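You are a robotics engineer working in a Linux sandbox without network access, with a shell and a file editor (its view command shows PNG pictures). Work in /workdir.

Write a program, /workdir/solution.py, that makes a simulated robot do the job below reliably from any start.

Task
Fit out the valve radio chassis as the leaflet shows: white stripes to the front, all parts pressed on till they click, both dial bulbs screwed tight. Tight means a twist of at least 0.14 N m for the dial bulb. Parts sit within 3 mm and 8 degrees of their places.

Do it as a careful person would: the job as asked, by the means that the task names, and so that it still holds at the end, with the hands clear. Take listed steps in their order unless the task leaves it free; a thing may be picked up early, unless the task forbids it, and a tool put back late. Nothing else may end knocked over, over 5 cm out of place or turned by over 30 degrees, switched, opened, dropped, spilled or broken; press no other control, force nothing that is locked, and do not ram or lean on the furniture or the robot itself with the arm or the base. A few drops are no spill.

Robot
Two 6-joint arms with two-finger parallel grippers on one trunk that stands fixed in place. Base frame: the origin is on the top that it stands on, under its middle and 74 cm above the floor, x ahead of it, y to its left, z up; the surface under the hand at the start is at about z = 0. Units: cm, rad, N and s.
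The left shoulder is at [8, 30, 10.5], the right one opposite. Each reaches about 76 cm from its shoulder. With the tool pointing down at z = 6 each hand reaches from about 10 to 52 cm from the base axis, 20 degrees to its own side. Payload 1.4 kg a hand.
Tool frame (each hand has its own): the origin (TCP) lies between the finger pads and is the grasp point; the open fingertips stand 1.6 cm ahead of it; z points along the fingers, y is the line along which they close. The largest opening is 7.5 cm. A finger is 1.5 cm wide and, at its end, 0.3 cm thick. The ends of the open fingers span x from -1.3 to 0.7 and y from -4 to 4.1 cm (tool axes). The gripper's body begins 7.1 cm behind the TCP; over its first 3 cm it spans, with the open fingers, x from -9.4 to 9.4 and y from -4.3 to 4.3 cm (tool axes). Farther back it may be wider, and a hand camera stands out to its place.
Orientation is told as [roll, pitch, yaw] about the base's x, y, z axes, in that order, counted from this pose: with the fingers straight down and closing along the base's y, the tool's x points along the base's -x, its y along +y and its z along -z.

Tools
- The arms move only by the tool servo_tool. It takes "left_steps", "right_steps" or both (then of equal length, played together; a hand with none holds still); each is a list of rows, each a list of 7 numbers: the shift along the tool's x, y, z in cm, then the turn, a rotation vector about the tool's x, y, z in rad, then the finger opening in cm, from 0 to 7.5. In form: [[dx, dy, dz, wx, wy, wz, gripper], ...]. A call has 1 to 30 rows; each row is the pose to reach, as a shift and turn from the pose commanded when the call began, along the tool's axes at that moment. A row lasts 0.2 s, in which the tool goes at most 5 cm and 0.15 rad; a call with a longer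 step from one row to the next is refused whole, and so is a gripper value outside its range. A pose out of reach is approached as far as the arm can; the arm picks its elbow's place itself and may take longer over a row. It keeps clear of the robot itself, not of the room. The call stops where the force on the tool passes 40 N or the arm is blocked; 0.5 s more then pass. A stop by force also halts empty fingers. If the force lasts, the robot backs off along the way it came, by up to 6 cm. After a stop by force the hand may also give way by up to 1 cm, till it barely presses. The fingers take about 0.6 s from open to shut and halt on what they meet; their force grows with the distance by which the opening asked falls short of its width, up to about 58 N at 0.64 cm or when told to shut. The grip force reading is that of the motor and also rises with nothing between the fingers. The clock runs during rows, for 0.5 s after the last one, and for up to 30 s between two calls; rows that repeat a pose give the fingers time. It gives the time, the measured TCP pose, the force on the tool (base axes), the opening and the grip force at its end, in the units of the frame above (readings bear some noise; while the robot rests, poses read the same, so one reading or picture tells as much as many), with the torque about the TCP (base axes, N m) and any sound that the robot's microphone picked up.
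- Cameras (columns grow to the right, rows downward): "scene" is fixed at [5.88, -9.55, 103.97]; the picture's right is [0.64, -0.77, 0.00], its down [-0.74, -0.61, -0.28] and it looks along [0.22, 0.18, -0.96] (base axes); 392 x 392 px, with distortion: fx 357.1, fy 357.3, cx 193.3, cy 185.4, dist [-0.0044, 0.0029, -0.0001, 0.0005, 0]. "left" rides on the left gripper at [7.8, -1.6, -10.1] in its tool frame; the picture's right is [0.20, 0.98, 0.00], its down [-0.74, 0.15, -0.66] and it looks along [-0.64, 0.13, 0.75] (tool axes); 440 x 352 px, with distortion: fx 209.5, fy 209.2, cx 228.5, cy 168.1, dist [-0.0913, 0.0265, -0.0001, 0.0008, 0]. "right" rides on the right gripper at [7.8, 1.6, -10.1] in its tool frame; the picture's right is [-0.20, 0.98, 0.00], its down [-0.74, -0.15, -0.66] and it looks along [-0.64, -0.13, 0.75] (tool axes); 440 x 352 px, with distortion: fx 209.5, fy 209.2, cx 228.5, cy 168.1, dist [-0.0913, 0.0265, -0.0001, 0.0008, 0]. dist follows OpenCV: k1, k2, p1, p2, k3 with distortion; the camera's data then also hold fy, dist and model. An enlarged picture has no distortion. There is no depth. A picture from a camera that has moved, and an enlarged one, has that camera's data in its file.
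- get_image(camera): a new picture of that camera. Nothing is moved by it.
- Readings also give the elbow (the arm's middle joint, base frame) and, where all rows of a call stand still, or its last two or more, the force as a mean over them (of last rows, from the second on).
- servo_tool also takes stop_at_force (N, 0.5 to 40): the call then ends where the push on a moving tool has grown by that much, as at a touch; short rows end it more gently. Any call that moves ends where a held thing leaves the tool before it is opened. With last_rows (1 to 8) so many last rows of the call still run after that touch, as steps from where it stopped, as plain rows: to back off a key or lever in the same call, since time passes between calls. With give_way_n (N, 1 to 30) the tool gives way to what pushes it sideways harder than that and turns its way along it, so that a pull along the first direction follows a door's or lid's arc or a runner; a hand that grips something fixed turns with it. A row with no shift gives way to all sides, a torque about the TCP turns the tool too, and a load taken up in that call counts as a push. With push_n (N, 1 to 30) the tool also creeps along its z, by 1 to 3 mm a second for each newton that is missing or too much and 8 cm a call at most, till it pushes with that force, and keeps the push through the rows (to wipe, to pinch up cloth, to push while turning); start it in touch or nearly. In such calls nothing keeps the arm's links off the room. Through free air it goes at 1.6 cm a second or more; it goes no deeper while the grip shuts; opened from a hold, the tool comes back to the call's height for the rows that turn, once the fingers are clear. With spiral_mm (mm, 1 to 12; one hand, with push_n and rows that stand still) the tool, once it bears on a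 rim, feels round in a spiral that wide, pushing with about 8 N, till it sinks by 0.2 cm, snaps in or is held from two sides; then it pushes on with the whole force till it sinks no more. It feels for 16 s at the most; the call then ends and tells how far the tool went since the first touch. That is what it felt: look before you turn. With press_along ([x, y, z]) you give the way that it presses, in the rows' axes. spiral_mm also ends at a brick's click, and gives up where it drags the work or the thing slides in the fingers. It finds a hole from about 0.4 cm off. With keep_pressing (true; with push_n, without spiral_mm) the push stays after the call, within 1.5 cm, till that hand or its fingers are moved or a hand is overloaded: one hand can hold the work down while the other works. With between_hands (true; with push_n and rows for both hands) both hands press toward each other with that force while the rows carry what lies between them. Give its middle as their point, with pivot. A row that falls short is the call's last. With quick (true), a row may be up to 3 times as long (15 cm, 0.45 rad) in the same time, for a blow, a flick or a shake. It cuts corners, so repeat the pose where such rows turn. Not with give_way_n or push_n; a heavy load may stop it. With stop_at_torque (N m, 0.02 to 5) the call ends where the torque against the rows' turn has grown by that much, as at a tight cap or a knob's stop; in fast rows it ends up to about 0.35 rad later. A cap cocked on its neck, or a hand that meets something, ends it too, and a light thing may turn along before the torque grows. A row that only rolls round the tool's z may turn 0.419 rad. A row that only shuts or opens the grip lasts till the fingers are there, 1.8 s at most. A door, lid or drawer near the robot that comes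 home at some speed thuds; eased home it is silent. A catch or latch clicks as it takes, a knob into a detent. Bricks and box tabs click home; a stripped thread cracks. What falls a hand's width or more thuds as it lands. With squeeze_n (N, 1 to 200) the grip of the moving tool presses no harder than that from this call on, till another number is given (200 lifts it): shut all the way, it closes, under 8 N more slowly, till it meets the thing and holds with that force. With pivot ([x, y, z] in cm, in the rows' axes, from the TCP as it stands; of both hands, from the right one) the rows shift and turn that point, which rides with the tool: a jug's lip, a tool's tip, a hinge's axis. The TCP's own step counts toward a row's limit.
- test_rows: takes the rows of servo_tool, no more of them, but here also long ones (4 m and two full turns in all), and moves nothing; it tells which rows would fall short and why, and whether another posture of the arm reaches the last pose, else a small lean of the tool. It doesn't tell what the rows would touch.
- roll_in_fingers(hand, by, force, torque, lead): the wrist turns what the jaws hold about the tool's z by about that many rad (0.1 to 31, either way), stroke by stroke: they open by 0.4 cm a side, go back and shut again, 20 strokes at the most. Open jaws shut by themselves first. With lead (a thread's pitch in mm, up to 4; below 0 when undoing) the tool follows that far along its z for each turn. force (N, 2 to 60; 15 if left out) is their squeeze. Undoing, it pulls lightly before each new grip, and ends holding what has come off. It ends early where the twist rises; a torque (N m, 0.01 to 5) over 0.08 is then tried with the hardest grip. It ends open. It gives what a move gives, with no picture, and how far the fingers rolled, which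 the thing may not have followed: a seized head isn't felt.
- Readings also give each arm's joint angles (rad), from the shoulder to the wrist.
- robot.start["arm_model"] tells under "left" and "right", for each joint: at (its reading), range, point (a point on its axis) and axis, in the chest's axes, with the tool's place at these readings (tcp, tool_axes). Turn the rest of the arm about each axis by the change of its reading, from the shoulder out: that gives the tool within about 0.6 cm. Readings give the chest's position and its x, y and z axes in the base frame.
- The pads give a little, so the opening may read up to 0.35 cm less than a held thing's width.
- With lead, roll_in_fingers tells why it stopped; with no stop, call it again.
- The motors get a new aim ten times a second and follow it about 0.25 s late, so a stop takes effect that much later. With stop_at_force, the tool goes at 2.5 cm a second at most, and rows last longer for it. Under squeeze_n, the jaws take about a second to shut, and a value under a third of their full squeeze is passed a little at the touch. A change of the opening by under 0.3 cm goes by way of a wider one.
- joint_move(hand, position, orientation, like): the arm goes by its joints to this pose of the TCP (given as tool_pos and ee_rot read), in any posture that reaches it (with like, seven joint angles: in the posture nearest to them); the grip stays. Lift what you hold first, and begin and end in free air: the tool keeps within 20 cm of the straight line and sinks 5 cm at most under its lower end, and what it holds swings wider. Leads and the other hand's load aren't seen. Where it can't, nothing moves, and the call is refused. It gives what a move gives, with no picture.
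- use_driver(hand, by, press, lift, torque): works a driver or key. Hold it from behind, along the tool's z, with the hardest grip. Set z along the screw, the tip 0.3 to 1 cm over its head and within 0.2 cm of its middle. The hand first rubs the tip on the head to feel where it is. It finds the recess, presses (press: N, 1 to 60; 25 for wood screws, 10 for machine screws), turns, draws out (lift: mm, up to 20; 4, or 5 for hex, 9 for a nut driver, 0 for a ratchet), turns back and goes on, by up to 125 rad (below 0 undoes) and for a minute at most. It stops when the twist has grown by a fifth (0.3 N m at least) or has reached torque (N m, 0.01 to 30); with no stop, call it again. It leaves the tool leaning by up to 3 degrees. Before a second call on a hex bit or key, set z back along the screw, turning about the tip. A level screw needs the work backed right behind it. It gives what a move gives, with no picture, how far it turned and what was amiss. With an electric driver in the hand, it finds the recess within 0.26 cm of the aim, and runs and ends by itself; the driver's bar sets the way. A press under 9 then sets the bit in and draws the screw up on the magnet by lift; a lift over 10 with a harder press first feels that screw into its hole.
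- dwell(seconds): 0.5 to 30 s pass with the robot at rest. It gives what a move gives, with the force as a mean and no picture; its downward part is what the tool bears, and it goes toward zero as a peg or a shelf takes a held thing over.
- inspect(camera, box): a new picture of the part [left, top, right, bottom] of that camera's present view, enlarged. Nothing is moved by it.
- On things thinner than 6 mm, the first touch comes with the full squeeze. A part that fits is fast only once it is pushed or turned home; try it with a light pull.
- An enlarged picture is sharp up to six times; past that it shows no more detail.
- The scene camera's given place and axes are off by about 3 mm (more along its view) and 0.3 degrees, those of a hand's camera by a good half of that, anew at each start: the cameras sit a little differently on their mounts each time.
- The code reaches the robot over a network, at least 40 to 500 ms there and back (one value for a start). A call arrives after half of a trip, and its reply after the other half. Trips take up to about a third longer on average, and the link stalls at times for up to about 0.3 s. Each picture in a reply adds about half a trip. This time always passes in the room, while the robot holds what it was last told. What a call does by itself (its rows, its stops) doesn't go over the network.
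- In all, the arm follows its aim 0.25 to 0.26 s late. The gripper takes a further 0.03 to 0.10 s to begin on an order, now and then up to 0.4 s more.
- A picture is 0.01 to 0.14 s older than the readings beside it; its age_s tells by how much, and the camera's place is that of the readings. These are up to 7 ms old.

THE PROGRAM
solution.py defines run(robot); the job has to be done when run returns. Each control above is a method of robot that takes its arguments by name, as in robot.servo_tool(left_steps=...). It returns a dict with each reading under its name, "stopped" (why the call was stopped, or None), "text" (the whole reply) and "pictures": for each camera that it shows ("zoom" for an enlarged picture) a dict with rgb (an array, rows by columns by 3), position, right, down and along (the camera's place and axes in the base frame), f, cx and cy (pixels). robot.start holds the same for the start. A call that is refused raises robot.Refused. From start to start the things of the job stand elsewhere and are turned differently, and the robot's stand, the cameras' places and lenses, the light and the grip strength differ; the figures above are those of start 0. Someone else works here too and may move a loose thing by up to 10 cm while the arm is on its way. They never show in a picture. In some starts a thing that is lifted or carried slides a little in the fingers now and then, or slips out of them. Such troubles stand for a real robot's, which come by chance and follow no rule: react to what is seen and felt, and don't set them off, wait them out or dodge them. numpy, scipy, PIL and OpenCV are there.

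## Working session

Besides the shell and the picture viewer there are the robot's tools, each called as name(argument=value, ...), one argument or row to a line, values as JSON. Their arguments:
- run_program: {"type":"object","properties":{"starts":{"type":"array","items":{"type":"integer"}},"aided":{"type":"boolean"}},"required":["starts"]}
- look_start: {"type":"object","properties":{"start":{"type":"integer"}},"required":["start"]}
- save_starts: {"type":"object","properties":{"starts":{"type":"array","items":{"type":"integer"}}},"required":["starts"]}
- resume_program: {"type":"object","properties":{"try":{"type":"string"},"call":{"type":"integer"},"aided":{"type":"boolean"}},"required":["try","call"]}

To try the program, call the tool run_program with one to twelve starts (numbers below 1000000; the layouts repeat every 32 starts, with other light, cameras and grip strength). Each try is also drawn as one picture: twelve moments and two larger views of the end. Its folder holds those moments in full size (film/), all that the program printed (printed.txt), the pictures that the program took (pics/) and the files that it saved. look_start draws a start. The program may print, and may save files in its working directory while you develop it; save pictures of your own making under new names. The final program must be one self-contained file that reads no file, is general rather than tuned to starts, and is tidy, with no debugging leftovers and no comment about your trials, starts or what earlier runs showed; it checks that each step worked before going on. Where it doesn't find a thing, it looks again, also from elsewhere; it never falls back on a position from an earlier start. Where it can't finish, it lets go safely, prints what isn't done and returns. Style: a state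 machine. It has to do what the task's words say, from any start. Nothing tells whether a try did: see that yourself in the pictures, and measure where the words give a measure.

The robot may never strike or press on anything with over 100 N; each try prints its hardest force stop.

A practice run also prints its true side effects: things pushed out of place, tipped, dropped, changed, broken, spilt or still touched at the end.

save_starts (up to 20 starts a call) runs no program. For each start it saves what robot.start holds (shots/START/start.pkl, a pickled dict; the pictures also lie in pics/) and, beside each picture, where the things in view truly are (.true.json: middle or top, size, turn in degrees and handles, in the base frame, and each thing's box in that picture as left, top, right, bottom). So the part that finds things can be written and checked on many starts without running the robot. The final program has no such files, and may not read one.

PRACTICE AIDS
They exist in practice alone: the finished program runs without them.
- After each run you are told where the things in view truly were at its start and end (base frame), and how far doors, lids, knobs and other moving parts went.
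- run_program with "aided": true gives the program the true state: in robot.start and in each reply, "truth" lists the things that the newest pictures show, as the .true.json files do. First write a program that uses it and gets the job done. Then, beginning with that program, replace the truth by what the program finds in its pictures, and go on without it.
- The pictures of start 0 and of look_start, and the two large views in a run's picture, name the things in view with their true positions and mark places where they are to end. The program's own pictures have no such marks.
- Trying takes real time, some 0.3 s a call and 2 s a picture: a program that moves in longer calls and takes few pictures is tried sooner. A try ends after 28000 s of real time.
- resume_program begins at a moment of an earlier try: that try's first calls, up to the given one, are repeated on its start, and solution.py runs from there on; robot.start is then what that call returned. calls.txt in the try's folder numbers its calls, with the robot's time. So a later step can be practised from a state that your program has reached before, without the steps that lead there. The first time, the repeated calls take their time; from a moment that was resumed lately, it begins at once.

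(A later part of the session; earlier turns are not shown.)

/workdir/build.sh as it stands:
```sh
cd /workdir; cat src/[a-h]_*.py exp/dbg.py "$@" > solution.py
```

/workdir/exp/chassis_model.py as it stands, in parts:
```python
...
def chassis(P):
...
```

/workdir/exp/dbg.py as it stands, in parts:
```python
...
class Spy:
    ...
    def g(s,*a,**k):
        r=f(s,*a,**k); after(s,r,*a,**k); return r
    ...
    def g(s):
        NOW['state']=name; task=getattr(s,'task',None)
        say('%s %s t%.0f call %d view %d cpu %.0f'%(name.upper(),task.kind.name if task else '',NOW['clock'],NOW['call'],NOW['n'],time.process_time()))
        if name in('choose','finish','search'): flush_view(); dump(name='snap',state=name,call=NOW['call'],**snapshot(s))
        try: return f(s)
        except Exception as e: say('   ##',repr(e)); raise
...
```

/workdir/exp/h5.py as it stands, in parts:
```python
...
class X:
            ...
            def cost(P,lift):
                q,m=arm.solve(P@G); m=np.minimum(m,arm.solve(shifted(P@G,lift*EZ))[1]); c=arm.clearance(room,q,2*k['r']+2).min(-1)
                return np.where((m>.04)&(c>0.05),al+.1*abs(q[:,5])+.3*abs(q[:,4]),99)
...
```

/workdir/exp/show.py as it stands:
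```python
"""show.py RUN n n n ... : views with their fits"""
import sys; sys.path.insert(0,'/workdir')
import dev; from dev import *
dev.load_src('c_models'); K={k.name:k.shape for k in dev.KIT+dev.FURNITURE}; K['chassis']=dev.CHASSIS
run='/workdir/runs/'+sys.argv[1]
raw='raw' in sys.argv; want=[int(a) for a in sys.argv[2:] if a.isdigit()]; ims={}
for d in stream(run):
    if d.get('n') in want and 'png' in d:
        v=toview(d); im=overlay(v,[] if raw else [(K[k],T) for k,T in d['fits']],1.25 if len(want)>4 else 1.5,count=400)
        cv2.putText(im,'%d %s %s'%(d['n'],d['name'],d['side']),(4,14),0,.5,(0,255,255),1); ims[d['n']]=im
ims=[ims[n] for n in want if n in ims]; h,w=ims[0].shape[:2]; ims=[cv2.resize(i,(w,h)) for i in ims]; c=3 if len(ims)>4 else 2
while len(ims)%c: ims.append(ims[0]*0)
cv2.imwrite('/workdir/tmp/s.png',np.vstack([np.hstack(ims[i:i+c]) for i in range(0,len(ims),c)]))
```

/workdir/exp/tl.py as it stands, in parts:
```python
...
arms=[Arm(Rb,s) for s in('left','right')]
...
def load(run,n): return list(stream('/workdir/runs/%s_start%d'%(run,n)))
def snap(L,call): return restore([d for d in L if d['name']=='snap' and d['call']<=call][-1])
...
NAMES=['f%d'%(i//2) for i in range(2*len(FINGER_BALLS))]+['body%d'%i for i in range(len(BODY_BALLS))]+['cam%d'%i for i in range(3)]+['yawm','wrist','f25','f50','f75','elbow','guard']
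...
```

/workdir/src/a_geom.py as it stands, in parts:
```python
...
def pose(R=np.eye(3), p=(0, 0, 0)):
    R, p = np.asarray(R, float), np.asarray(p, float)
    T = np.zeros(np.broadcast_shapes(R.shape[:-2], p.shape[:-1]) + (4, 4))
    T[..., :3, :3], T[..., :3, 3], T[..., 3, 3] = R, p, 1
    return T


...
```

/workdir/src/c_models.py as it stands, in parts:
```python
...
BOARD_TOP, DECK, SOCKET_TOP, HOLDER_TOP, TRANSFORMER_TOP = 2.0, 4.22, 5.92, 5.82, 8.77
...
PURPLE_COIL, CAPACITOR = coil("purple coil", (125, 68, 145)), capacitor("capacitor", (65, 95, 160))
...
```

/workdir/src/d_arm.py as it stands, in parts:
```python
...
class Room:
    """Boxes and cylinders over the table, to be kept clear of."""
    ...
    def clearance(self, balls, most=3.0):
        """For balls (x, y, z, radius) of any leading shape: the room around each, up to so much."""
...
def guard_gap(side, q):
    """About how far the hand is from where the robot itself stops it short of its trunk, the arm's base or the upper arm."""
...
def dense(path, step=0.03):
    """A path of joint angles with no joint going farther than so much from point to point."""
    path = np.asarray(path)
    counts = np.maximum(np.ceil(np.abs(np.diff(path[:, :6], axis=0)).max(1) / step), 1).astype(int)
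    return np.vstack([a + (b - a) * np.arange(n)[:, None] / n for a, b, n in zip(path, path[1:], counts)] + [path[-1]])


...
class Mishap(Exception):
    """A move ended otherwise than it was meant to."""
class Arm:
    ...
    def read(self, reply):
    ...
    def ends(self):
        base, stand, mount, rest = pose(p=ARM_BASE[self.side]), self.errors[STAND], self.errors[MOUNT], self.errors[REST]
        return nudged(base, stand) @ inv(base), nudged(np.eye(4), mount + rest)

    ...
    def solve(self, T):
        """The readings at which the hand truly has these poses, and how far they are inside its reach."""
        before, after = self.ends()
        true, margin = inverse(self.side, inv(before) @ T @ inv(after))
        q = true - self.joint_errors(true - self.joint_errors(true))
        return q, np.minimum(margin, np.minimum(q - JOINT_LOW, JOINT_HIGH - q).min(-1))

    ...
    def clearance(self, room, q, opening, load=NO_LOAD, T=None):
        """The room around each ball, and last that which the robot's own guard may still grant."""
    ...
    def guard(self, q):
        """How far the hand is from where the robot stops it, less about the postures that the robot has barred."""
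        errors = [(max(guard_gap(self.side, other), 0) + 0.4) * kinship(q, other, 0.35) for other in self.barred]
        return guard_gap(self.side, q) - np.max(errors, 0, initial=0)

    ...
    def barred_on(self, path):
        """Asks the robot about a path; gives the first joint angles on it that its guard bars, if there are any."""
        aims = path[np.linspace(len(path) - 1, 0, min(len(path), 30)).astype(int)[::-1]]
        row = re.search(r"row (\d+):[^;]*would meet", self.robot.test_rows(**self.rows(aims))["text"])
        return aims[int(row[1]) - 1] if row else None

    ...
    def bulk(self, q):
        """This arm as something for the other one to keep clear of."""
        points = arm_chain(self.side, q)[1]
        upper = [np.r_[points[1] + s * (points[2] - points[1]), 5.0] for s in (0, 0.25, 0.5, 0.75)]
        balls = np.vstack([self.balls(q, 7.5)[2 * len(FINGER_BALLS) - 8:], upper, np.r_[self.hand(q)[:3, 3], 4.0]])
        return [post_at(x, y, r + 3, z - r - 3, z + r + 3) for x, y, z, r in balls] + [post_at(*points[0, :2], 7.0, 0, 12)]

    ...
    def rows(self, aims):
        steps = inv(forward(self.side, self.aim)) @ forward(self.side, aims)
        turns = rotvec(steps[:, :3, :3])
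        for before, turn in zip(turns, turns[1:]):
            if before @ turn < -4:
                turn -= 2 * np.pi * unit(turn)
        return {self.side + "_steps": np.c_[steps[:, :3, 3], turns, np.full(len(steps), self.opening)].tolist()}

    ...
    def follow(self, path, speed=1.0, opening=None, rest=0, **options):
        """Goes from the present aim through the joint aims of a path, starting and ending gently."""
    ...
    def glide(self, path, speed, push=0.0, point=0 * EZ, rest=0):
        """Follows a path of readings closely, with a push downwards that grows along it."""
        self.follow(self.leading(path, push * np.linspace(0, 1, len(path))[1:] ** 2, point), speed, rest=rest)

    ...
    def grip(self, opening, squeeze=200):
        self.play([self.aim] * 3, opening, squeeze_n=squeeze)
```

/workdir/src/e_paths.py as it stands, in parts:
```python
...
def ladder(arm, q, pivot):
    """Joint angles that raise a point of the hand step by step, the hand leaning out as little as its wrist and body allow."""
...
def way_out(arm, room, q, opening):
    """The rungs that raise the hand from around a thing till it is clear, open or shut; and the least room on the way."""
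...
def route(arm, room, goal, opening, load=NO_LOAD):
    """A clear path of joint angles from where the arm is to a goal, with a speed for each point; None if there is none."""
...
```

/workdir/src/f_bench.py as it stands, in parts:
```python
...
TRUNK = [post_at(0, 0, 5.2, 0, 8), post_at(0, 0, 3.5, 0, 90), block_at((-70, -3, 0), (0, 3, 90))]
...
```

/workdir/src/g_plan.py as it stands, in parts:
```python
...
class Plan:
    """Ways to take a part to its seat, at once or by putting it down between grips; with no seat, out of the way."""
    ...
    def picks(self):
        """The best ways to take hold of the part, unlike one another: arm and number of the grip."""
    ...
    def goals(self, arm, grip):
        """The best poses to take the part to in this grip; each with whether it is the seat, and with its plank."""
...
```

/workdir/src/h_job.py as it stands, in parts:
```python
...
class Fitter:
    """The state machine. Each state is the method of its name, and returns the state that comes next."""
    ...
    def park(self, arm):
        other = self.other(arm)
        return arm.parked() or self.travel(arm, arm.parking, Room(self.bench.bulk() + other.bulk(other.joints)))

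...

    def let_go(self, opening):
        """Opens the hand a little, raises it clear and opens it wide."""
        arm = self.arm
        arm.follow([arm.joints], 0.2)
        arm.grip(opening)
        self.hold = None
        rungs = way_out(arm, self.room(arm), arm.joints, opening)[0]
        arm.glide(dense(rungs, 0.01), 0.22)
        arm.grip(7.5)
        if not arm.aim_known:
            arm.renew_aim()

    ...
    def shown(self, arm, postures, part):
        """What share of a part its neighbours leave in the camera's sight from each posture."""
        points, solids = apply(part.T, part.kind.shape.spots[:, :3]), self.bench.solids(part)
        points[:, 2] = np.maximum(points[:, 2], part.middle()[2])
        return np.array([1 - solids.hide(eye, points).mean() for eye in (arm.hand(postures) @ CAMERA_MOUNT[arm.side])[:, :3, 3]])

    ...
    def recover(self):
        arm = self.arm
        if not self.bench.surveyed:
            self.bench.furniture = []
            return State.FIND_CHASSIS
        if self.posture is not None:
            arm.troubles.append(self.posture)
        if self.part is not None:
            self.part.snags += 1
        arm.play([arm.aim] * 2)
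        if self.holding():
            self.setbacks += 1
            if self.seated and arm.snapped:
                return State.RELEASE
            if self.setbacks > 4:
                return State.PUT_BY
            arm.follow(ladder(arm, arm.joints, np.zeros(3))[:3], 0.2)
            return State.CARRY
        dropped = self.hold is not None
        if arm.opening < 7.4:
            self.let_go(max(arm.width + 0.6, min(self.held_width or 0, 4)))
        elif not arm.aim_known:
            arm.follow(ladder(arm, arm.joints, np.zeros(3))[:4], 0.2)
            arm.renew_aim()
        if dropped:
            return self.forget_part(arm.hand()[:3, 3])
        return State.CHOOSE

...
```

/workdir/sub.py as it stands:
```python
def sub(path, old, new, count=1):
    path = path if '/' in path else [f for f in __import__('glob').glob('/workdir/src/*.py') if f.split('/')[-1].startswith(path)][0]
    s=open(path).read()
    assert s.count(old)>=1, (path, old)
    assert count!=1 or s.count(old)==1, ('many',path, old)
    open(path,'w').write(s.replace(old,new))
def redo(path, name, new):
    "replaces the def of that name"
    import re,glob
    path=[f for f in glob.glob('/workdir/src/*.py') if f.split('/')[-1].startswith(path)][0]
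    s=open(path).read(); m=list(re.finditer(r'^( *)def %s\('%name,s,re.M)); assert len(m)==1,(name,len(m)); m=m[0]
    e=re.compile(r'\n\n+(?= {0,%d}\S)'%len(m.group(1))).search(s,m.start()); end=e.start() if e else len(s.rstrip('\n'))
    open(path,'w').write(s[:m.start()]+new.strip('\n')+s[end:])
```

```bash
cd /workdir && cat > tmp/e106.py <<'E'
from sub import *
sub('h','''        arm.glide(dense(rungs, 0.01), 0.22)
        arm.grip(7.5)
''','''        if arm.barred_on(rungs) is None:
            arm.glide(dense(rungs, 0.01), 0.22)
        elif not self.park(arm):
            raise Mishap("the hand can't be raised")
        arm.grip(7.5)
''')
sub('h','''    def let_go(self, opening):''','''    def rise(self, count):
        """Raises the hand by a few rungs, if the robot lets it."""
        rungs = ladder(self.arm, self.arm.joints, np.zeros(3))[:count + 1]
        if self.arm.barred_on(rungs) is None:
            self.arm.follow(rungs, 0.2)

    def let_go(self, opening):''')
sub('h','''            arm.follow(ladder(arm, arm.joints, np.zeros(3))[:3], 0.2)
''','''            self.rise(2)
''')
sub('h','''            arm.follow(ladder(arm, arm.joints, np.zeros(3))[:4], 0.2)
''','''            self.rise(3)
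''')
E
PYTHONPATH=. python tmp/e106.py; cat lg; ./lg 026 36 1000 1096 'learn|search' | cut -c1-170 | head -40; cat exp/t95.py
```

```text
#!/usr/bin/env python3
"""lg RUN START t0 t1 [exclude-regex]"""
import sys,re
run,n,t0,t1=sys.argv[1],sys.argv[2],int(sys.argv[3]),int(sys.argv[4]); ex=sys.argv[5] if len(sys.argv)>5 else 'stops so far|learn|twist|found|sight_chassis|chassis not|sight_load'
t=0
for l in open(f'/workdir/runs/{run}_start{n}/out.txt'):
    m=re.match(r'([A-Z_]+) (.*?) ?t(\d+) call (\d+) view (\d+) cpu (\d+)',l)
    if m: t=int(m.group(3)); l='%s t%s c%s v%s'%(m.group(1),m.group(3),m.group(4),m.group(5))+(' '+m.group(2) if m.group(1)=='INSPECT' else '')
    if t0<=t<=t1 and not re.search(ex,l) and not l.startswith(('CHOOSE','PLAN')): print(re.sub(r' +',' ',re.sub(r'\[ ','[',l.rstrip())).replace('search ','')[:190])
RELEASE t1005 c438 v64
 grip (3.9899999999999998,) 4.01
 grip (7.5,) 7.51
 DONE cream block
CHECK t1012 c442 v64
INSPECT t1012 c442 v64 capacitor
 chassis not seen, view 65
 thing capacitor True [-0.8 11.41 1.59] [-129.25 90.49]
 plan capacitor cost 8.69 stops 306 938
APPROACH t1015 c445 v66
 allowed False 0.8 [-2.04 -0.2 2.38 0.89 -0.09 0.06]
 allowed False 1.0 [-2.12 -0.12 2.33 0.9 -0.1 0.21]
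 pick right 478 of 2400 z [-0.16 -0.82 -0.55]
 plan capacitor cost 12.50 stops 87 938
 plan capacitor cost 12.47 stops 87 938
APPROACH t1015 c453 v66
 allowed False 1.0 [-1.46 -0.35 2.53 0.9 0.62 0.89]
 allowed False 0.7 [-2.28 0.37 2.02 1.2 -0.33 0.04]
 allowed False 0.9 [-1.55 -0.31 2.49 0.82 0.57 0.77]
 allowed False 0.4 [-1.38 -0.3 2.55 1.06 0.3 -2.02]
 pick right 478 of 2400 z [-0.16 -0.82 -0.55]
 plan capacitor cost 14.26 stops 23 938
 plan capacitor cost 14.97 stops 23 938
APPROACH t1015 c463 v66
 allowed False 0.7 [-1.82 -0.57 2.66 0.55 0.14 -0.12]
 allowed False 0.2 [-1.71 -0.86 2.74 0.79 0.35 0.78]
 allowed False -0.0 [-1.22 -0.87 2.79 0.89 0.78 1.13]
 allowed False 0.9 [-1.83 -0.63 2.69 0.53 0.1 -0.17]
 pick right 478 of 2400 z [-0.16 -0.82 -0.55]
 plan capacitor cost 18.06 stops 9 938
 plan capacitor cost 19.01 stops 9 938
APPROACH t1015 c470 v66
 pick right 478 of 2400 z [-0.16 -0.82 -0.55]
 plan capacitor cost 21.49 stops 7 938
 plan capacitor cost 21.70 stops 7 938
APPROACH t1015 c472 v66
 pick right 478 of 2400 z [-0.16 -0.82 -0.55]
 plan capacitor cost 23.99 stops 6 938
 plan capacitor cost 24.52 stops 6 938
APPROACH t1015 c473 v66
exec(open('/workdir/exp/tl.py').read())
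L=load('025',28); b=snap(L,601)
for p in b.parts:
    if not p.fitted and p.T[2,3]<1.9 or p.kind in BLOCKS: print(p.kind.name,p.T[:3,3].round(1),tilt(p.T))
def room(arm,skip): o=arms[arm is arms[0]]; return Room(b.bulk(skip)+o.bulk(o.parking))
seat=b.chassis@pose(p=(7.2,1.0,SOCKET_TOP))
for part in [p for p in b.parts if p.kind is CAPACITOR]:
    P=Plan(part,seat,b,{a:room(a,part) for a in arms}); print('cost',P.cost,'spots',free_spots(part,b)[:,:2].round(0).tolist())
    s=P.starts; print('starts',len(s.cost),'exact',(s.grip<len(P.grips.exact)).sum(),'arms',np.bincount(s.arm),'min',s.cost.min())
    if P.stops: 
        st=P.stops; 
        for xy in np.unique(apply(st.places,CAPACITOR.middle)[:,0,:2].round(0),axis=0):
            m=(apply(st.places,CAPACITOR.middle)[:,0,:2].round(0)==xy).all(1)[st.place]
            print(xy,m.sum(),np.bincount(st.arm[m],minlength=2),'onward',P.stop_costs[m].min(initial=np.inf).round(1),'from start',np.isin(st.key[m],s.key).sum())
```

```bash
cd /workdir && python exp/show.py 026_start36 65 66 raw; cat > exp/t101.py <<'E'
exec(open('/workdir/exp/tl.py').read())
L=load('026',36); b=snap(L,475)
def room(arm,skip): o=arms[arm is arms[0]]; return Room(b.bulk(skip)+o.bulk(o.parking))
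seat=b.chassis@pose(p=(7.2,1.0,SOCKET_TOP))
part=min([p for p in b.parts if p.kind is CAPACITOR],key=lambda p:p.T[0,3]); print(part.ends())
P=Plan(part,seat,b,{a:room(a,part) for a in arms}); s=P.starts; print(P.cost,len(s.cost))
for k in np.argsort(s.cost)[:25]:
    a=arms[s.arm[k]]; G=part.T@P.grips.tools[s.grip[k]]; g=a.clearance(room(a,part),s.q[k],P.grips.openings[s.grip[k]])
    print(s.arm[k],s.grip[k],'%.1f %.1f'%(s.cost[k],P.costs[k]),s.q[k].round(2),'guard %.1f'%guard_gap(a.side,s.q[k]),'z',G[:3,2].round(2),'at',G[:3,3].round(1),NAMES[g[:-1].argmin()],g[:-1].min().round(1))
print(np.histogram(guard_gap('left',s.q[s.arm==0]),np.arange(-1,5,.5)))
E
python exp/t101.py
```

```text
[[-1.549 10.3    1.458]
 [ 3.079 17.19   1.46 ]]
9.058051043666124 185
0 6445 2.4 9.1 [-2.01 -0.32  2.46  0.8   0.06  0.46] guard 1.4 z [-0.08 -0.13 -0.99] at [ 0.7 13.6  2.6] f0 0.7
0 5401 2.4 9.1 [-2.04 -0.34  2.47  0.73 -0.11 -0.16] guard 1.8 z [ 0.03 -0.26 -0.96] at [-0.2 13.1  2.5] f0 0.6
0 7396 2.6 9.9 [-1.96 -0.44  2.54  0.68 -0.05 -0.19] guard 1.4 z [-0.03 -0.32 -0.95] at [ 0.3 13.   2.6] f0 0.8
0 3539 2.7 9.2 [-2.1  -0.24  2.42  0.82 -0.09  0.25] guard 1.1 z [ 0.07 -0.14 -0.99] at [ 0.7 13.5  2.5] f0 0.5
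0 7626 2.7 9.6 [-1.93 -0.36  2.49  0.82  0.16  0.57] guard 1.4 z [-0.16 -0.09 -0.98] at [ 1.2 14.6  2.3] f0 0.6
0 5089 2.7 9.5 [-1.96 -0.35  2.49  0.77  0.12  0.56] guard 1.3 z [-0.14 -0.13 -0.98] at [ 0.8 13.5  2.2] f0 0.4
0 4337 2.7 9.7 [-2.12 -0.25  2.41  0.79 -0.23 -0.25] guard 2.2 z [ 0.16 -0.24 -0.96] at [-0.2 13.   2.7] f0 0.5
0 5014 2.8 9.7 [-2.11 -0.23  2.41  0.79 -0.21 -0.15] guard 1.7 z [ 0.14 -0.23 -0.96] at [ 0.  12.9  2.6] f0 0.4
0 7719 2.8 9.4 [-2.12 -0.19  2.4   0.93 -0.09  0.36] guard 1.2 z [ 0.13 -0.04 -0.99] at [ 1.7 15.2  2.8] f2 0.8
0 6118 2.8 9.9 [-1.99 -0.46  2.55  0.68  0.09  0.51] guard 1.5 z [-0.17 -0.25 -0.95] at [ 0.3 12.9  2.5] f0 0.5
0 3703 3.0 9.5 [-1.82 -0.44  2.55  0.78  0.28  0.67] guard 1.4 z [-0.28 -0.13 -0.95] at [ 1.4 14.5  2.2] f0 0.4
0 3390 3.1 10.1 [-2.   -0.35  2.5   0.79  0.06  0.5 ] guard 1.0 z [-0.08 -0.12 -0.99] at [ 1.3 14.4  2. ] f0 0.2
0 4172 3.1 9.7 [-1.98 -0.32  2.48  0.77  0.09  0.38] guard 0.7 z [-0.11 -0.13 -0.99] at [ 0.5 13.8  2.1] f0 0.3
0 7423 3.1 9.5 [-2.01 -0.26  2.44  0.84  0.03  0.39] guard 1.0 z [-0.02 -0.07 -1.  ] at [ 1.2 14.4  2.2] f0 0.5
0 3017 3.1 10.2 [-2.2  -0.15  2.37  0.83 -0.27 -0.13] guard 1.8 z [ 0.22 -0.21 -0.95] at [-0.4 13.   2.5] f0 0.3
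0 3028 3.2 10.5 [-2.19 -0.15  2.38  0.94 -0.15  0.35] guard 1.4 z [ 0.2  -0.03 -0.98] at [ 1.5 15.3  2.6] f2 0.6
0 7791 3.3 9.9 [-1.93 -0.45  2.54  0.74  0.15  0.51] guard 0.7 z [-0.19 -0.19 -0.96] at [ 0.8 13.8  2.6] f0 0.8
0 6297 3.3 10.2 [-1.64 -0.39  2.52  0.85  0.47  0.82] guard 1.6 z [-0.42 -0.08 -0.9 ] at [ 1.7 14.6  2.6] f0 0.5
0 7728 3.3 10.2 [-2.09 -0.21  2.41  0.83 -0.04  0.33] guard 1.2 z [ 0.04 -0.1  -0.99] at [ 0.5 13.7  2.1] f0 0.3
0 4639 3.4 10.6 [-2.14 -0.48  2.58  0.65 -0.24 -0.26] guard 1.4 z [ 0.06 -0.42 -0.91] at [-0.2 13.2  2.5] f0 0.5
0 7596 3.4 10.7 [-2.12 -0.66  2.71  0.54 -0.26 -0.32] guard 1.8 z [ 0.01 -0.54 -0.84] at [ 0.1 13.1  2.2] f0 0.3
0 6020 3.4 9.9 [-2.12 -0.21  2.39  0.82 -0.07  0.34] guard 1.2 z [ 0.05 -0.14 -0.99] at [-0.  12.9  2.7] yawm 0.7
0 2532 3.4 10.7 [-2.2  -0.15  2.37  0.91 -0.32 -0.24] guard 1.9 z [ 0.31 -0.17 -0.94] at [ 1.  14.5  2.7] f0 0.3
0 4132 3.4 10.9 [-2.26 -0.1   2.35  0.86 -0.25  0.3 ] guard 1.9 z [ 0.23 -0.17 -0.96] at [-0.1 12.7  2.7] f2 0.4
0 6936 3.4 10.2 [-1.63 -0.36  2.5   0.8   0.48  0.68] guard 1.2 z [-0.43 -0.11 -0.9 ] at [ 1.1 13.7  2.6] f0 0.4
(array([ 0, 51, 47, 33, 31, 16,  3,  3,  1,  0,  0]), array([-1. , -0.5,  0. ,  0.5,  1. ,  1.5,  2. ,  2.5,  3. ,  3.5,  4. ,  4.5]))
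```

View /workdir/tmp/s.png

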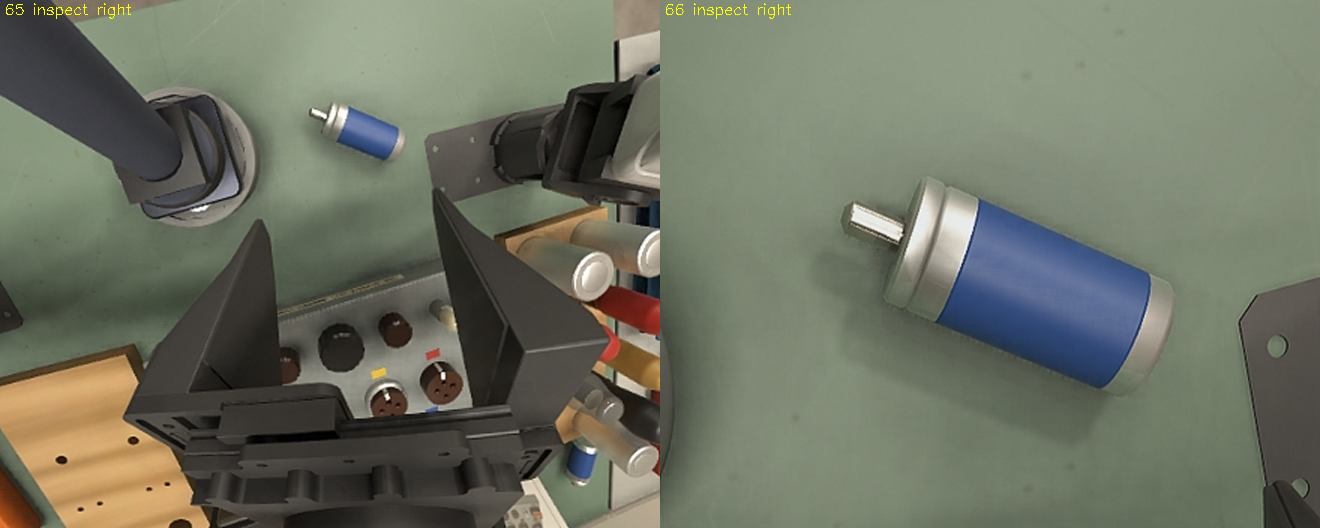

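```bash
cd /workdir && cat > exp/t102.py <<'E'
exec(open('/workdir/exp/tl.py').read())
L=load('026',36); b=snap(L,475)
def room(arm,skip=None): o=arms[arm is arms[0]]; return Room(b.bulk(skip)+o.bulk(o.parking))
seat=b.chassis@pose(p=(7.2,1.0,SOCKET_TOP))
part=min([p for p in b.parts if p.kind is CAPACITOR],key=lambda p:p.T[0,3])
P=Plan(part,seat,b,{a:room(a,part) for a in arms}); G=P.grips
f=Fitter.__new__(Fitter); f.bench=b
for a,g in P.picks():
    q=a.solve(part.T@G.tools[g])[0]; rungs,r=way_out(a,room(a),q,G.openings[g]); lad=ladder(a,q,np.zeros(3)); rr=lad[len(rungs)-1:][:5]
    print(g,q.round(2),'guard %.1f'%guard_gap(a.side,q),'room %.2f'%r,len(rungs),len(lad),'shown',f.shown(a,rr,part).round(1),'ladder guard',guard_gap(a.side,lad[:8]).round(1),len(P.goals(a,g)))
E
python exp/t102.py; grep -h "allowed" runs/02[1-6]_start*/out.txt | awk '{print $2, $3}' | sort | uniq -c | sort -k3,3n -k2,2 | awk '{printf "%s:%s=%s  ", $3,$2,$1}'; grep -n "capacitor" runs/021_start4/out.txt | head -20 | cut -c1-150
```

```text
-0.4:False=1  -0.3:False=1  -0.2:False=2  -0.1:False=3  0.0:False=4  -0.0:False=8  0.1:False=15  0.1:True=1  0.2:False=14  0.2:True=5  0.3:False=6  0.3:True=4  0.4:False=3  0.4:True=2  0.5:False=2  0.5:True=6  0.6:False=3  0.6:True=7  0.7:False=6  0.7:True=4  0.8:False=3  0.8:True=2  0.9:False=8  0.9:True=9  1.0:False=20  1.0:True=7  44:    found capacitor [-1.39 11.1   1.46] [-138.67   90.11]
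45:    found capacitor [46.83 37.07  1.45] [161.19  90.08]Traceback (most recent call last):
  File "/workdir/exp/t102.py", line 7, in <module>
    f=Fitter.__new__(Fitter); f.bench=b
      ^^^^^^
NameError: name 'Fitter' is not defined. Did you mean: 'filter'?
```

```bash
cd /workdir && cat dev.py | head -30; sed -i 's/^f=Fitter.__new__/exec(open("src\/h_job.py").read()); f=Fitter.__new__/' exp/t102.py; python exp/t102.py;  cat > exp/t103.py <<'E'
exec(open('/workdir/exp/tl.py').read())
import glob,re
for f in sorted(glob.glob('runs/02[1-6]_start*/out.txt')):
    for ok,g,q in re.findall(r'allowed (True|False) (\S+) \[(.*)\]',open(f).read()):
        q=np.array(q.split(),float)
        if float(g)>.55 and (ok=='False' or abs(q[0])>1.3): print(f[5:-8],ok,g,q)
E
python exp/t103.py | head -70
```

```text
import json,pickle,glob,os,sys,time
exec(open('/workdir/src/a_geom.py').read())
np.set_printoptions(precision=3,suppress=True,linewidth=190)
from mont import mont
def loadpic(path):
    d=json.load(open(path[:-4]+'.json')); d['rgb']=cv2.imread(path)[:,:,::-1].copy(); return d
def campose(p):
    R=np.array([p['right'],p['down'],p['along']]).T; u,_,v=np.linalg.svd(R); return pose(u@v,p['position'])
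def proj(p,X,C=None):
    C=campose(p) if C is None else C
    Y=apply(inv(C),X); x=Y[...,:2]/Y[...,2:]
    if 'dist' in p:
        k1,k2,p1,p2,k3=p['dist']; r2=(x*x).sum(-1,keepdims=True); a,b=x[...,:1],x[...,1:]
        x=x*(1+k1*r2+k2*r2*r2)+np.concatenate([2*p1*a*b+p2*(r2+2*a*a),p1*(r2+2*b*b)+2*p2*a*b],-1)
    return x*[p['f'],p.get('fy',p['f'])]+[p['cx'],p['cy']]
def backproj(p,uv,z,C=None):
    C=campose(p) if C is None else C
    uv=np.array(uv,float).reshape(-1,2)
    K=np.array([[p['f'],0,p['cx']],[0,p.get('fy',p['f']),p['cy']],[0,0,1]])
    x=cv2.undistortPoints(uv[:,None],K,np.array(p.get('dist',[0]*5),float))[:,0]
    d=np.c_[x,np.ones(len(x))]@C[:3,:3].T
    return C[:3,3]+d*((z-C[2,3])/d[:,2])[:,None]
exec(open('/workdir/src/b_vision.py').read())
def overlay(view,items,scale=2,blockers=Solids(),count=900):
    im=cv2.resize(view.rgb[:,:,::-1],None,fx=scale,fy=scale,interpolation=cv2.INTER_CUBIC)
    for shape,T in items:
        i,a,t,w=shape.outline(view,T,blockers,count)
        if not len(i): continue
        l,tg=shape.points(i,a); px,n=view.normals(apply(T,l),tg@T[:3,:3].T)
        o,c=view.nearest_edges(px,n,t,2)
6445 [-2.01 -0.32  2.46  0.8   0.06  0.46] guard 1.4 room 0.47 4 17 shown [1. 1. 1. 1. 1.] ladder guard [1.4 1.7 2.2 2.7 3.2 3.7 4.2 4.6] 12
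5401 [-2.04 -0.34  2.47  0.73 -0.11 -0.16] guard 1.8 room 0.73 4 17 shown [1. 1. 1. 1. 1.] ladder guard [1.8 1.9 2.2 2.7 3.2 3.7 4.2 4.7] 12
3703 [-1.82 -0.44  2.55  0.78  0.28  0.67] guard 1.4 room 0.35 4 17 shown [1. 1. 1. 1. 1.] ladder guard [1.4 1.4 1.7 2.2 2.8 3.4 4.  4.6] 12
7719 [-2.12 -0.19  2.4   0.93 -0.09  0.36] guard 1.2 room 0.42 4 17 shown [1. 1. 1. 1. 1.] ladder guard [1.2 1.4 1.7 2.1 2.5 2.9 3.3 3.6] 12
6297 [-1.64 -0.39  2.52  0.85  0.47  0.82] guard 1.6 room 0.44 4 17 shown [1. 1. 1. 1. 1.] ladder guard [1.6 2.2 2.3 2.7 3.2 3.8 4.3 4.9] 12
4337 [-2.12 -0.25  2.41  0.79 -0.23 -0.25] guard 2.2 room 0.56 4 17 shown [1. 1. 1. 1. 1.] ladder guard [2.2 2.9 3.2 3.6 4.  4.4 4.8 5.2] 12
7596 [-2.12 -0.66  2.71  0.54 -0.26 -0.32] guard 1.8 room 0.31 4 17 shown [1. 1. 1. 1. 1.] ladder guard [1.8 1.4 2.5 2.4 2.7 1.9 2.6 3.5] 12
3539 [-2.1  -0.24  2.42  0.82 -0.09  0.25] guard 1.1 room 0.45 4 17 shown [1. 1. 1. 1. 1.] ladder guard [1.1 1.4 1.7 2.1 2.6 3.  3.5 3.9] 12
6936 [-1.63 -0.36  2.5   0.8   0.48  0.68] guard 1.2 room 0.52 4 17 shown [1. 1. 1. 1. 1.] ladder guard [1.2 1.5 1.6 2.  2.6 3.1 3.7 4.2] 12
7396 [-1.96 -0.44  2.54  0.68 -0.05 -0.19] guard 1.4 room 0.55 4 17 shown [1. 1. 1. 1. 1.] ladder guard [1.4 1.4 1.7 2.2 2.8 3.4 4.  4.6] 12
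5583 [-2.21 -0.67  2.71  0.55 -0.33 -0.34] guard 1.6 room 0.62 4 17 shown [1. 1. 1. 1. 1.] ladder guard [1.6 1.5 2.3 2.2 2.4 1.6 2.3 3.1] 12
7626 [-1.93 -0.36  2.49  0.82  0.16  0.57] guard 1.4 room 0.39 4 17 shown [1. 1. 1. 1. 1.] ladder guard [1.4 1.6 2.  2.5 3.  3.5 4.1 4.6] 12
021_start3 True 0.7 [ 2.29  0.25  2.04  1.08  0.21 -0.56]
021_start3 True 0.7 [ 2.29  0.24  2.04  1.08  0.2  -0.56]
021_start3 True 0.6 [ 1.96 -0.22  2.51  0.91  0.33 -1.16]
021_start4 True 0.9 [ 1.92 -0.44  2.56  0.63  0.03  0.09]
021_start5 False 0.9 [-2.24  0.2   2.39  0.98 -0.58  0.91]
021_start5 False 0.9 [-2.24  0.2   2.4   0.97 -0.58  0.92]
021_start5 False 0.9 [-2.23  0.19  2.4   0.97 -0.58  0.92]
021_start5 False 0.9 [-2.23  0.2   2.41  0.96 -0.58  0.92]
021_start5 False 0.9 [-2.23  0.2   2.41  0.96 -0.58  0.93]
021_start6 False 0.6 [ 1.52 -0.48  2.73  0.18  0.16  0.21]
021_start9 True 0.6 [ 2.07 -0.25  2.43  0.89  0.02 -1.27]
021_start9 False 0.8 [ 1.62 -0.66  2.64  0.91 -0.28 -0.91]
021_start9 True 1.0 [-1.45  0.51  1.59  1.08 -0.02  0.13]
022_start1 True 0.7 [ 1.8  -0.37  2.53  1.    0.01  1.74]
022_start17 True 0.9 [-1.93 -0.3   2.49  0.95  0.03  1.46]
022_start3 False 0.9 [-1.25  0.19  2.44  0.94  0.61 -0.83]
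022_start3 False 1.0 [-1.26  0.18  2.45  0.94  0.62 -0.84]
022_start5 True 0.9 [-2.27  0.08  2.36  1.06 -0.31  0.66]
022_start5 True 0.8 [-2.27  0.07  2.37  1.06 -0.31  0.67]
022_start6 False 0.7 [ 2.21 -1.06  2.9   0.56  0.37  0.37]
022_start6 False 0.8 [ 2.2  -1.05  2.91  0.54  0.36  0.37]
025_start20 False 0.7 [-1.53 -0.71  2.8   0.8  -0.78  1.92]
025_start20 True 0.9 [-1.41 -0.28  2.46  0.92  0.01  1.04]
025_start22 False 0.6 [-1.64 -0.84  2.8   0.68 -0.35 -0.48]
025_start22 True 0.8 [-2.29  0.24  2.38  1.06 -0.56  0.74]
025_start22 True 0.9 [-2.28  0.24  2.37  1.06 -0.56  0.75]
025_start22 True 0.6 [-2.24  0.12  2.41  1.02 -0.5   0.84]
026_start28 True 0.7 [-1.46 -0.26  2.44  0.73 -0.1  -0.74]
026_start30 False 0.7 [-2.09  0.02  2.46  1.05 -0.65  0.88]
026_start30 False 0.7 [-2.09  0.03  2.46  1.05 -0.65  0.88]
026_start34 False 0.6 [-0.37 -0.5   2.61  1.   -0.01 -0.76]
026_start36 False 0.8 [-2.04 -0.2   2.38  0.89 -0.09  0.06]
026_start36 False 1.0 [-2.12 -0.12  2.33  0.9  -0.1   0.21]
026_start36 False 1.0 [-1.46 -0.35  2.53  0.9   0.62  0.89]
026_start36 False 0.7 [-2.28  0.37  2.02  1.2  -0.33  0.04]
026_start36 False 0.9 [-1.55 -0.31  2.49  0.82  0.57  0.77]
026_start36 False 0.7 [-1.82 -0.57  2.66  0.55  0.14 -0.12]
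026_start36 False 0.9 [-1.83 -0.63  2.69  0.53  0.1  -0.17]
026_start36 False 1.0 [-2.27  0.36  2.02  1.2  -0.29  0.14]
026_start36 False 1.0 [-2.27  0.36  2.02  1.2  -0.29  0.14]
026_start36 False 1.0 [-2.27  0.36  2.02  1.2  -0.29  0.14]
026_start36 False 1.0 [-2.27  0.36  2.02  1.2  -0.29  0.14]
026_start36 False 1.0 [-2.27  0.36  2.02  1.2  -0.29  0.14]
026_start36 False 1.0 [-2.27  0.36  2.02  1.2  -0.29  0.14]
026_start36 False 1.0 [-2.27  0.36  2.02  1.2  -0.29  0.14]
026_start36 False 1.0 [-2.27  0.36  2.02  1.2  -0.29  0.14]
026_start36 False 1.0 [-2.27  0.36  2.02  1.2  -0.29  0.14]
026_start36 False 1.0 [-2.27  0.36  2.02  1.2  -0.29  0.14]
026_start36 False 1.0 [-2.27  0.36  2.02  1.2  -0.29  0.14]
026_start36 False 1.0 [-2.27  0.36  2.02  1.2  -0.29  0.14]
026_start36 False 1.0 [-2.27  0.36  2.02  1.2  -0.29  0.14]
026_start36 False 1.0 [-2.27  0.36  2.02  1.2  -0.29  0.14]
026_start36 False 1.0 [-2.27  0.36  2.02  1.2  -0.29  0.14]
026_start36 False 1.0 [-2.27  0.36  2.02  1.2  -0.29  0.14]
026_start36 False 1.0 [-2.27  0.36  2.02  1.2  -0.29  0.14]
```

```bash
cd /workdir && cat > exp/y.py <<'E'
def run(robot):
    f=Fitter(Spy(robot)); L,R=f.arms
    for a in f.arms: f.park(a)
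    Q=np.array([[-2.01,-0.32,2.46,0.8,0.06,0.46],[-2.04,-0.34,2.47,0.73,-0.11,-0.16],[-1.82,-0.44,2.55,0.78,0.28,0.67],[-2.12,-0.19,2.4,0.93,-0.09,0.36],[-1.64,-0.39,2.52,0.85,0.47,0.82],[-2.12,-0.25,2.41,0.79,-0.23,-0.25],[-2.12,-0.66,2.71,0.54,-0.26,-0.32],[-2.04,-0.2,2.38,0.89,-0.09,0.06],[-2.27,0.36,2.02,1.2,-0.29,0.14],[-2.24,0.2,2.39,0.98,-0.58,0.91],[-1.55,-0.31,2.49,0.82,0.57,0.77]])
    room=Room(TRUNK+R.bulk(R.joints))
    for q in Q:
        way = [L.aim] + [np.r_[end[0], -0.6, 1.6, 1.3, end[4:]] for end in (L.aim, q)] + [q]
        aims = np.vstack([np.linspace(a, b, 11)[1:] for a, b in zip(way, way[1:])])
        print('%.1f'%guard_gap('left',q),robot.test_rows(**L.rows(aims))["text"][26:130])
        way = [L.aim] + [np.r_[end[0], -0.95, 2.15, 1.1, end[4:]] for end in (L.aim, q)] + [q]
        aims = np.vstack([np.linspace(a, b, 11)[1:] for a, b in zip(way, way[1:])])
        print('    ',robot.test_rows(**L.rows(aims))["text"][:130], L.clearance(room,aims,7.5).min().round(1))
        c=NOW['call']; r=route(L,room,q,7.5); print('    route',r is not None,NOW['call']-c)
E
sh build.sh exp/y.py
```

```text
(no output)
```

run_program(
  starts=[36],
  aided=true,
)

```text
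start 36: the program ran to its end; ended at 29 s after 39 calls; force stops 0; side effects: none; picture: runs/028_start36/film.png
truly, at the start (base frame, cm): valve radio chassis middle [25.0, 7.0, 4.4], turned -90.0 degrees; red valve middle [23.4, 36.0, 5.8], turned -70.0 degrees; red valve middle [23.4, 29.0, 5.8], turned -115.0 degrees; gold valve middle [29.8, 36.0, 5.8], turned -105.0 degrees; clear glass valve middle [29.8, 28.7, 6.2], turned -55.0 degrees; black valve middle [36.2, 36.0, 6.0], turned -120.0 degrees; green coil middle [40.7, 8.1, 3.1], turned -164.0 degrees; yellow coil middle [50.3, -20.0, 3.1], turned -67.0 degrees; purple coil middle [42.9, -2.0, 3.1], turned 20.0 degrees; screening can middle [42.6, 36.0, 5.6], turned -90.0 degrees; screening can middle [17.0, 36.0, 5.6], turned -90.0 degrees; screening can middle [17.0, 29.0, 5.6], turned -90.0 degrees; blue capacitor middle [0.7, 13.4, 1.5], turned 146.0 degrees; blue capacitor middle [51.9, 35.6, 1.5], turned -105.0 degrees; dial bulb middle [23.2, -15.4, 2.7], turned -92.0 degrees; dial bulb middle [22.9, -22.4, 2.7], turned -92.0 degrees
truly, at the end (base frame, cm): valve radio chassis middle [25.0, 7.0, 4.4], turned -90.0 degrees; red valve middle [23.4, 36.0, 5.8], turned -70.0 degrees; red valve middle [23.4, 29.0, 5.8], turned -115.0 degrees; gold valve middle [29.8, 36.0, 5.8], turned -105.0 degrees; clear glass valve middle [29.8, 28.7, 6.2], turned -55.0 degrees; black valve middle [36.2, 36.0, 6.0], turned -120.0 degrees; green coil middle [40.7, 8.1, 3.1], turned -164.0 degrees; yellow coil middle [50.3, -20.0, 3.1], turned -67.0 degrees; purple coil middle [42.9, -2.0, 3.1], turned 20.0 degrees; screening can middle [42.6, 36.0, 5.6], turned -90.0 degrees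; screening can middle [17.0, 36.0, 5.6], turned -90.0 degrees; screening can middle [17.0, 29.0, 5.6], turned -90.0 degrees; blue capacitor middle [0.7, 13.4, 1.5], turned 146.0 degrees; blue capacitor middle [51.9, 35.6, 1.5], turned -105.0 degrees; dial bulb middle [23.2, -15.4, 2.7], turned -92.0 degrees; dial bulb middle [22.9, -22.4, 2.7], turned -92.0 degrees
1.5 : row 26, 27, 28, 29, 30 (row 26: the arm would meet the robot's body; short by 2.9 cm and 0.07 rad; ano
     every row is in reach 0.4
    route True 1
1.8 
     every row is in reach 0.5
    route True 1
1.4 : row 27, 28 (row 27: the arm would meet the robot's body; short by 1.0 cm and 0.017 rad; another postur
     every row is in reach 0.8
    route True 1
1.1 : row 25, 26, 27, 28, 29 (row 25: the arm would meet the robot's body; short by 1.4 cm and 0.035 rad; an
     every row is in reach 0.8
    route True 1
1.5 
     every row is in reach 0.4
    route True 1
2.3 
     every row is in reach 0.3
    route True 1
1.7 
     every row is in reach 1.1
    route True 1
0.8 : row 27, 28, 29 (row 27: the arm would meet the robot's body; short by 2.6 cm and 0.07 rad; another pos
     every row is in reach -0.2
    route True 1
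0.9 : row 24, 25, 26, 27, 28, 29, 30 (row 24: the arm would meet the robot's body; short by 3.0 cm and 0.157
     every row is in reach -3.3
    route True 1
0.7 : row 23, 24, 25, 26, 27, 28, 29, 30 (row 23: the arm would meet the robot's body; short by 0.6 cm and 0
     left hand would fall short: row 29 (row 29: the arm would meet the robot's body; short by 1.0 cm and 0.052 rad; another posture of -1.2
    route False 1
0.9 
     every row is in reach -0.4
    route True 1
```

```bash
cd /workdir && cat > tmp/e107.py <<'E'
from sub import *
redo('d','allowed','''
    def allowed(self, q):
        """Whether the robot's own guard lets the arm have these joint angles. Where that is in doubt, the robot is asked."""
        if not -0.2 < self.guard(q) < 3.0:
            return self.guard(q) > 0
        for folded in ((-0.95, 2.15, 1.1), (-0.6, 1.6, 1.3)):
            way = [self.aim] + [np.r_[end[0], folded, end[4:]] for end in (self.aim, q)] + [q]
            aims = np.vstack([np.linspace(a, b, 11)[1:] for a, b in zip(way, way[1:])])
            if "30 (row" not in self.robot.test_rows(**self.rows(aims))["text"]:
                return True
        self.barred.append(q)
        return False
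''')
E
PYTHONPATH=. python tmp/e107.py; ./lg 026 26 1521 1640 | cut -c1-170 | head -60; grep -n "INSPECT green" runs/026_start26/out.txt
```

```text
CHECK t1521 c719 v108
INSPECT t1521 c719 v108 green coil
 follow_planks 0.63 n102 s1.2 view 109
 plank moved board [-1. 2.16 0. 0. -0. -8.71]
 best 0.06 n233 s0.2 view 110
 best 0.06 n234 s0.1 view 110
 best 0.08 n254 s0.2 view 110
 best 0.06 n275 s0.2 view 110
 best 0.05 n219 s0.1 view 112
 best 0.06 n218 s0.4 view 112
 best 0.07 n291 s0.3 view 112
 best 0.06 n258 s0.1 view 112
SEARCH t1533 c726 v112
 missing []
INSPECT t1542 c728 v113 green coil
 best 0.36 n282 s0.5 view 115
 best 0.15 n255 s0.2 view 115
 sight_thing 0.39 n282 s0.6 view 115
 thing green coil True [33.26 14.33 1.68] [-11.65 89.41]
 plan green coil cost 13.32 stops 8 206
 plan green coil cost 13.32 stops 8 215
 plan green coil cost 13.32 stops 8 207
 plan green coil cost 13.32 stops 8 217
APPROACH t1549 c731 v115
 sight_thing 0.41 n280 s1.0 view 116
 thing green coil True [33.13 14.21 1.6 ] [8.29 89.34]
 pick right 5029 of 1200 z [0.16 0.3 -0.94]
GRIP t1571 c735 v116
 ## Mishap('the hand met something on its way down')
RECOVER t1580 c739 v116
 grip (4.25,) 4.25
 grip (7.5,) 7.43
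INSPECT t1589 c744 v116 green coil
 best 0.43 n283 s0.5 view 118
 best 0.20 n270 s0.7 view 118
 sight_thing 0.43 n283 s0.3 view 118
 thing green coil True [33.28 14.27 1.59] [-75.17 89.88]
 plan green coil cost 13.38 stops 8 206
 plan green coil cost 13.38 stops 8 215
 plan green coil cost 13.37 stops 8 207
 plan green coil cost 13.38 stops 8 217
APPROACH t1592 c747 v118
 sight_thing 0.34 n290 s0.7 view 119
 thing green coil True [33.33 14.37 1.63] [-70.21 89.66]
 pick left 5029 of 1200 z [0.15 0.28 -0.95]
GRIP t1616 c750 v119
 ## Mishap('the hand met something on its way down')
RECOVER t1624 c754 v119
 grip (4.29,) 4.26
 grip (7.5,) 7.48
INSPECT t1633 c759 v119 green coil
 best 0.38 n283 s0.4 view 121
 best 0.19 n268 s0.2 view 121
 sight_thing 0.37 n283 s0.4 view 121
 thing green coil True [33.33 14.39 1.6 ] [-81.83 89.74]
 plan green coil cost 14.66 stops 6 206
 plan green coil cost 14.66 stops 6 215
 plan green coil cost 14.66 stops 6 207
 plan green coil cost 14.66 stops 6 217
APPROACH t1636 c762 v121
807:INSPECT green coil t1521 call 719 view 108 cpu 124
826:INSPECT green coil t1542 call 728 view 113 cpu 130
849:INSPECT green coil t1589 call 744 view 116 cpu 142
872:INSPECT green coil t1633 call 759 view 119 cpu 157
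895:INSPECT green coil t1678 call 775 view 122 cpu 171
918:INSPECT green coil t1723 call 790 view 125 cpu 186
944:INSPECT green coil t1774 call 805 view 128 cpu 204
967:INSPECT green coil t1820 call 822 view 131 cpu 220
999:INSPECT green coil t1892 call 850 view 135 cpu 235
```

```bash
cd /workdir && python exp/show.py 026_start26 109 113 114 115 116 118; grep -n "plank moved" runs/026_start*/out.txt | cut -c1-110 | head -40
```

```text
runs/026_start26/out.txt:128:    plank moved board [-0.58 -1.55 -0.    0.   -0.02 -2.83]
runs/026_start26/out.txt:198:    plank moved board [-0.43 -1.34 -0.   -0.01 -0.01 -2.5 ]
runs/026_start26/out.txt:422:    plank moved board [-0.45 -1.2  -0.    0.   -0.02 -1.38]
runs/026_start26/out.txt:812:    plank moved board [-1.    2.16  0.    0.   -0.   -8.71]
```

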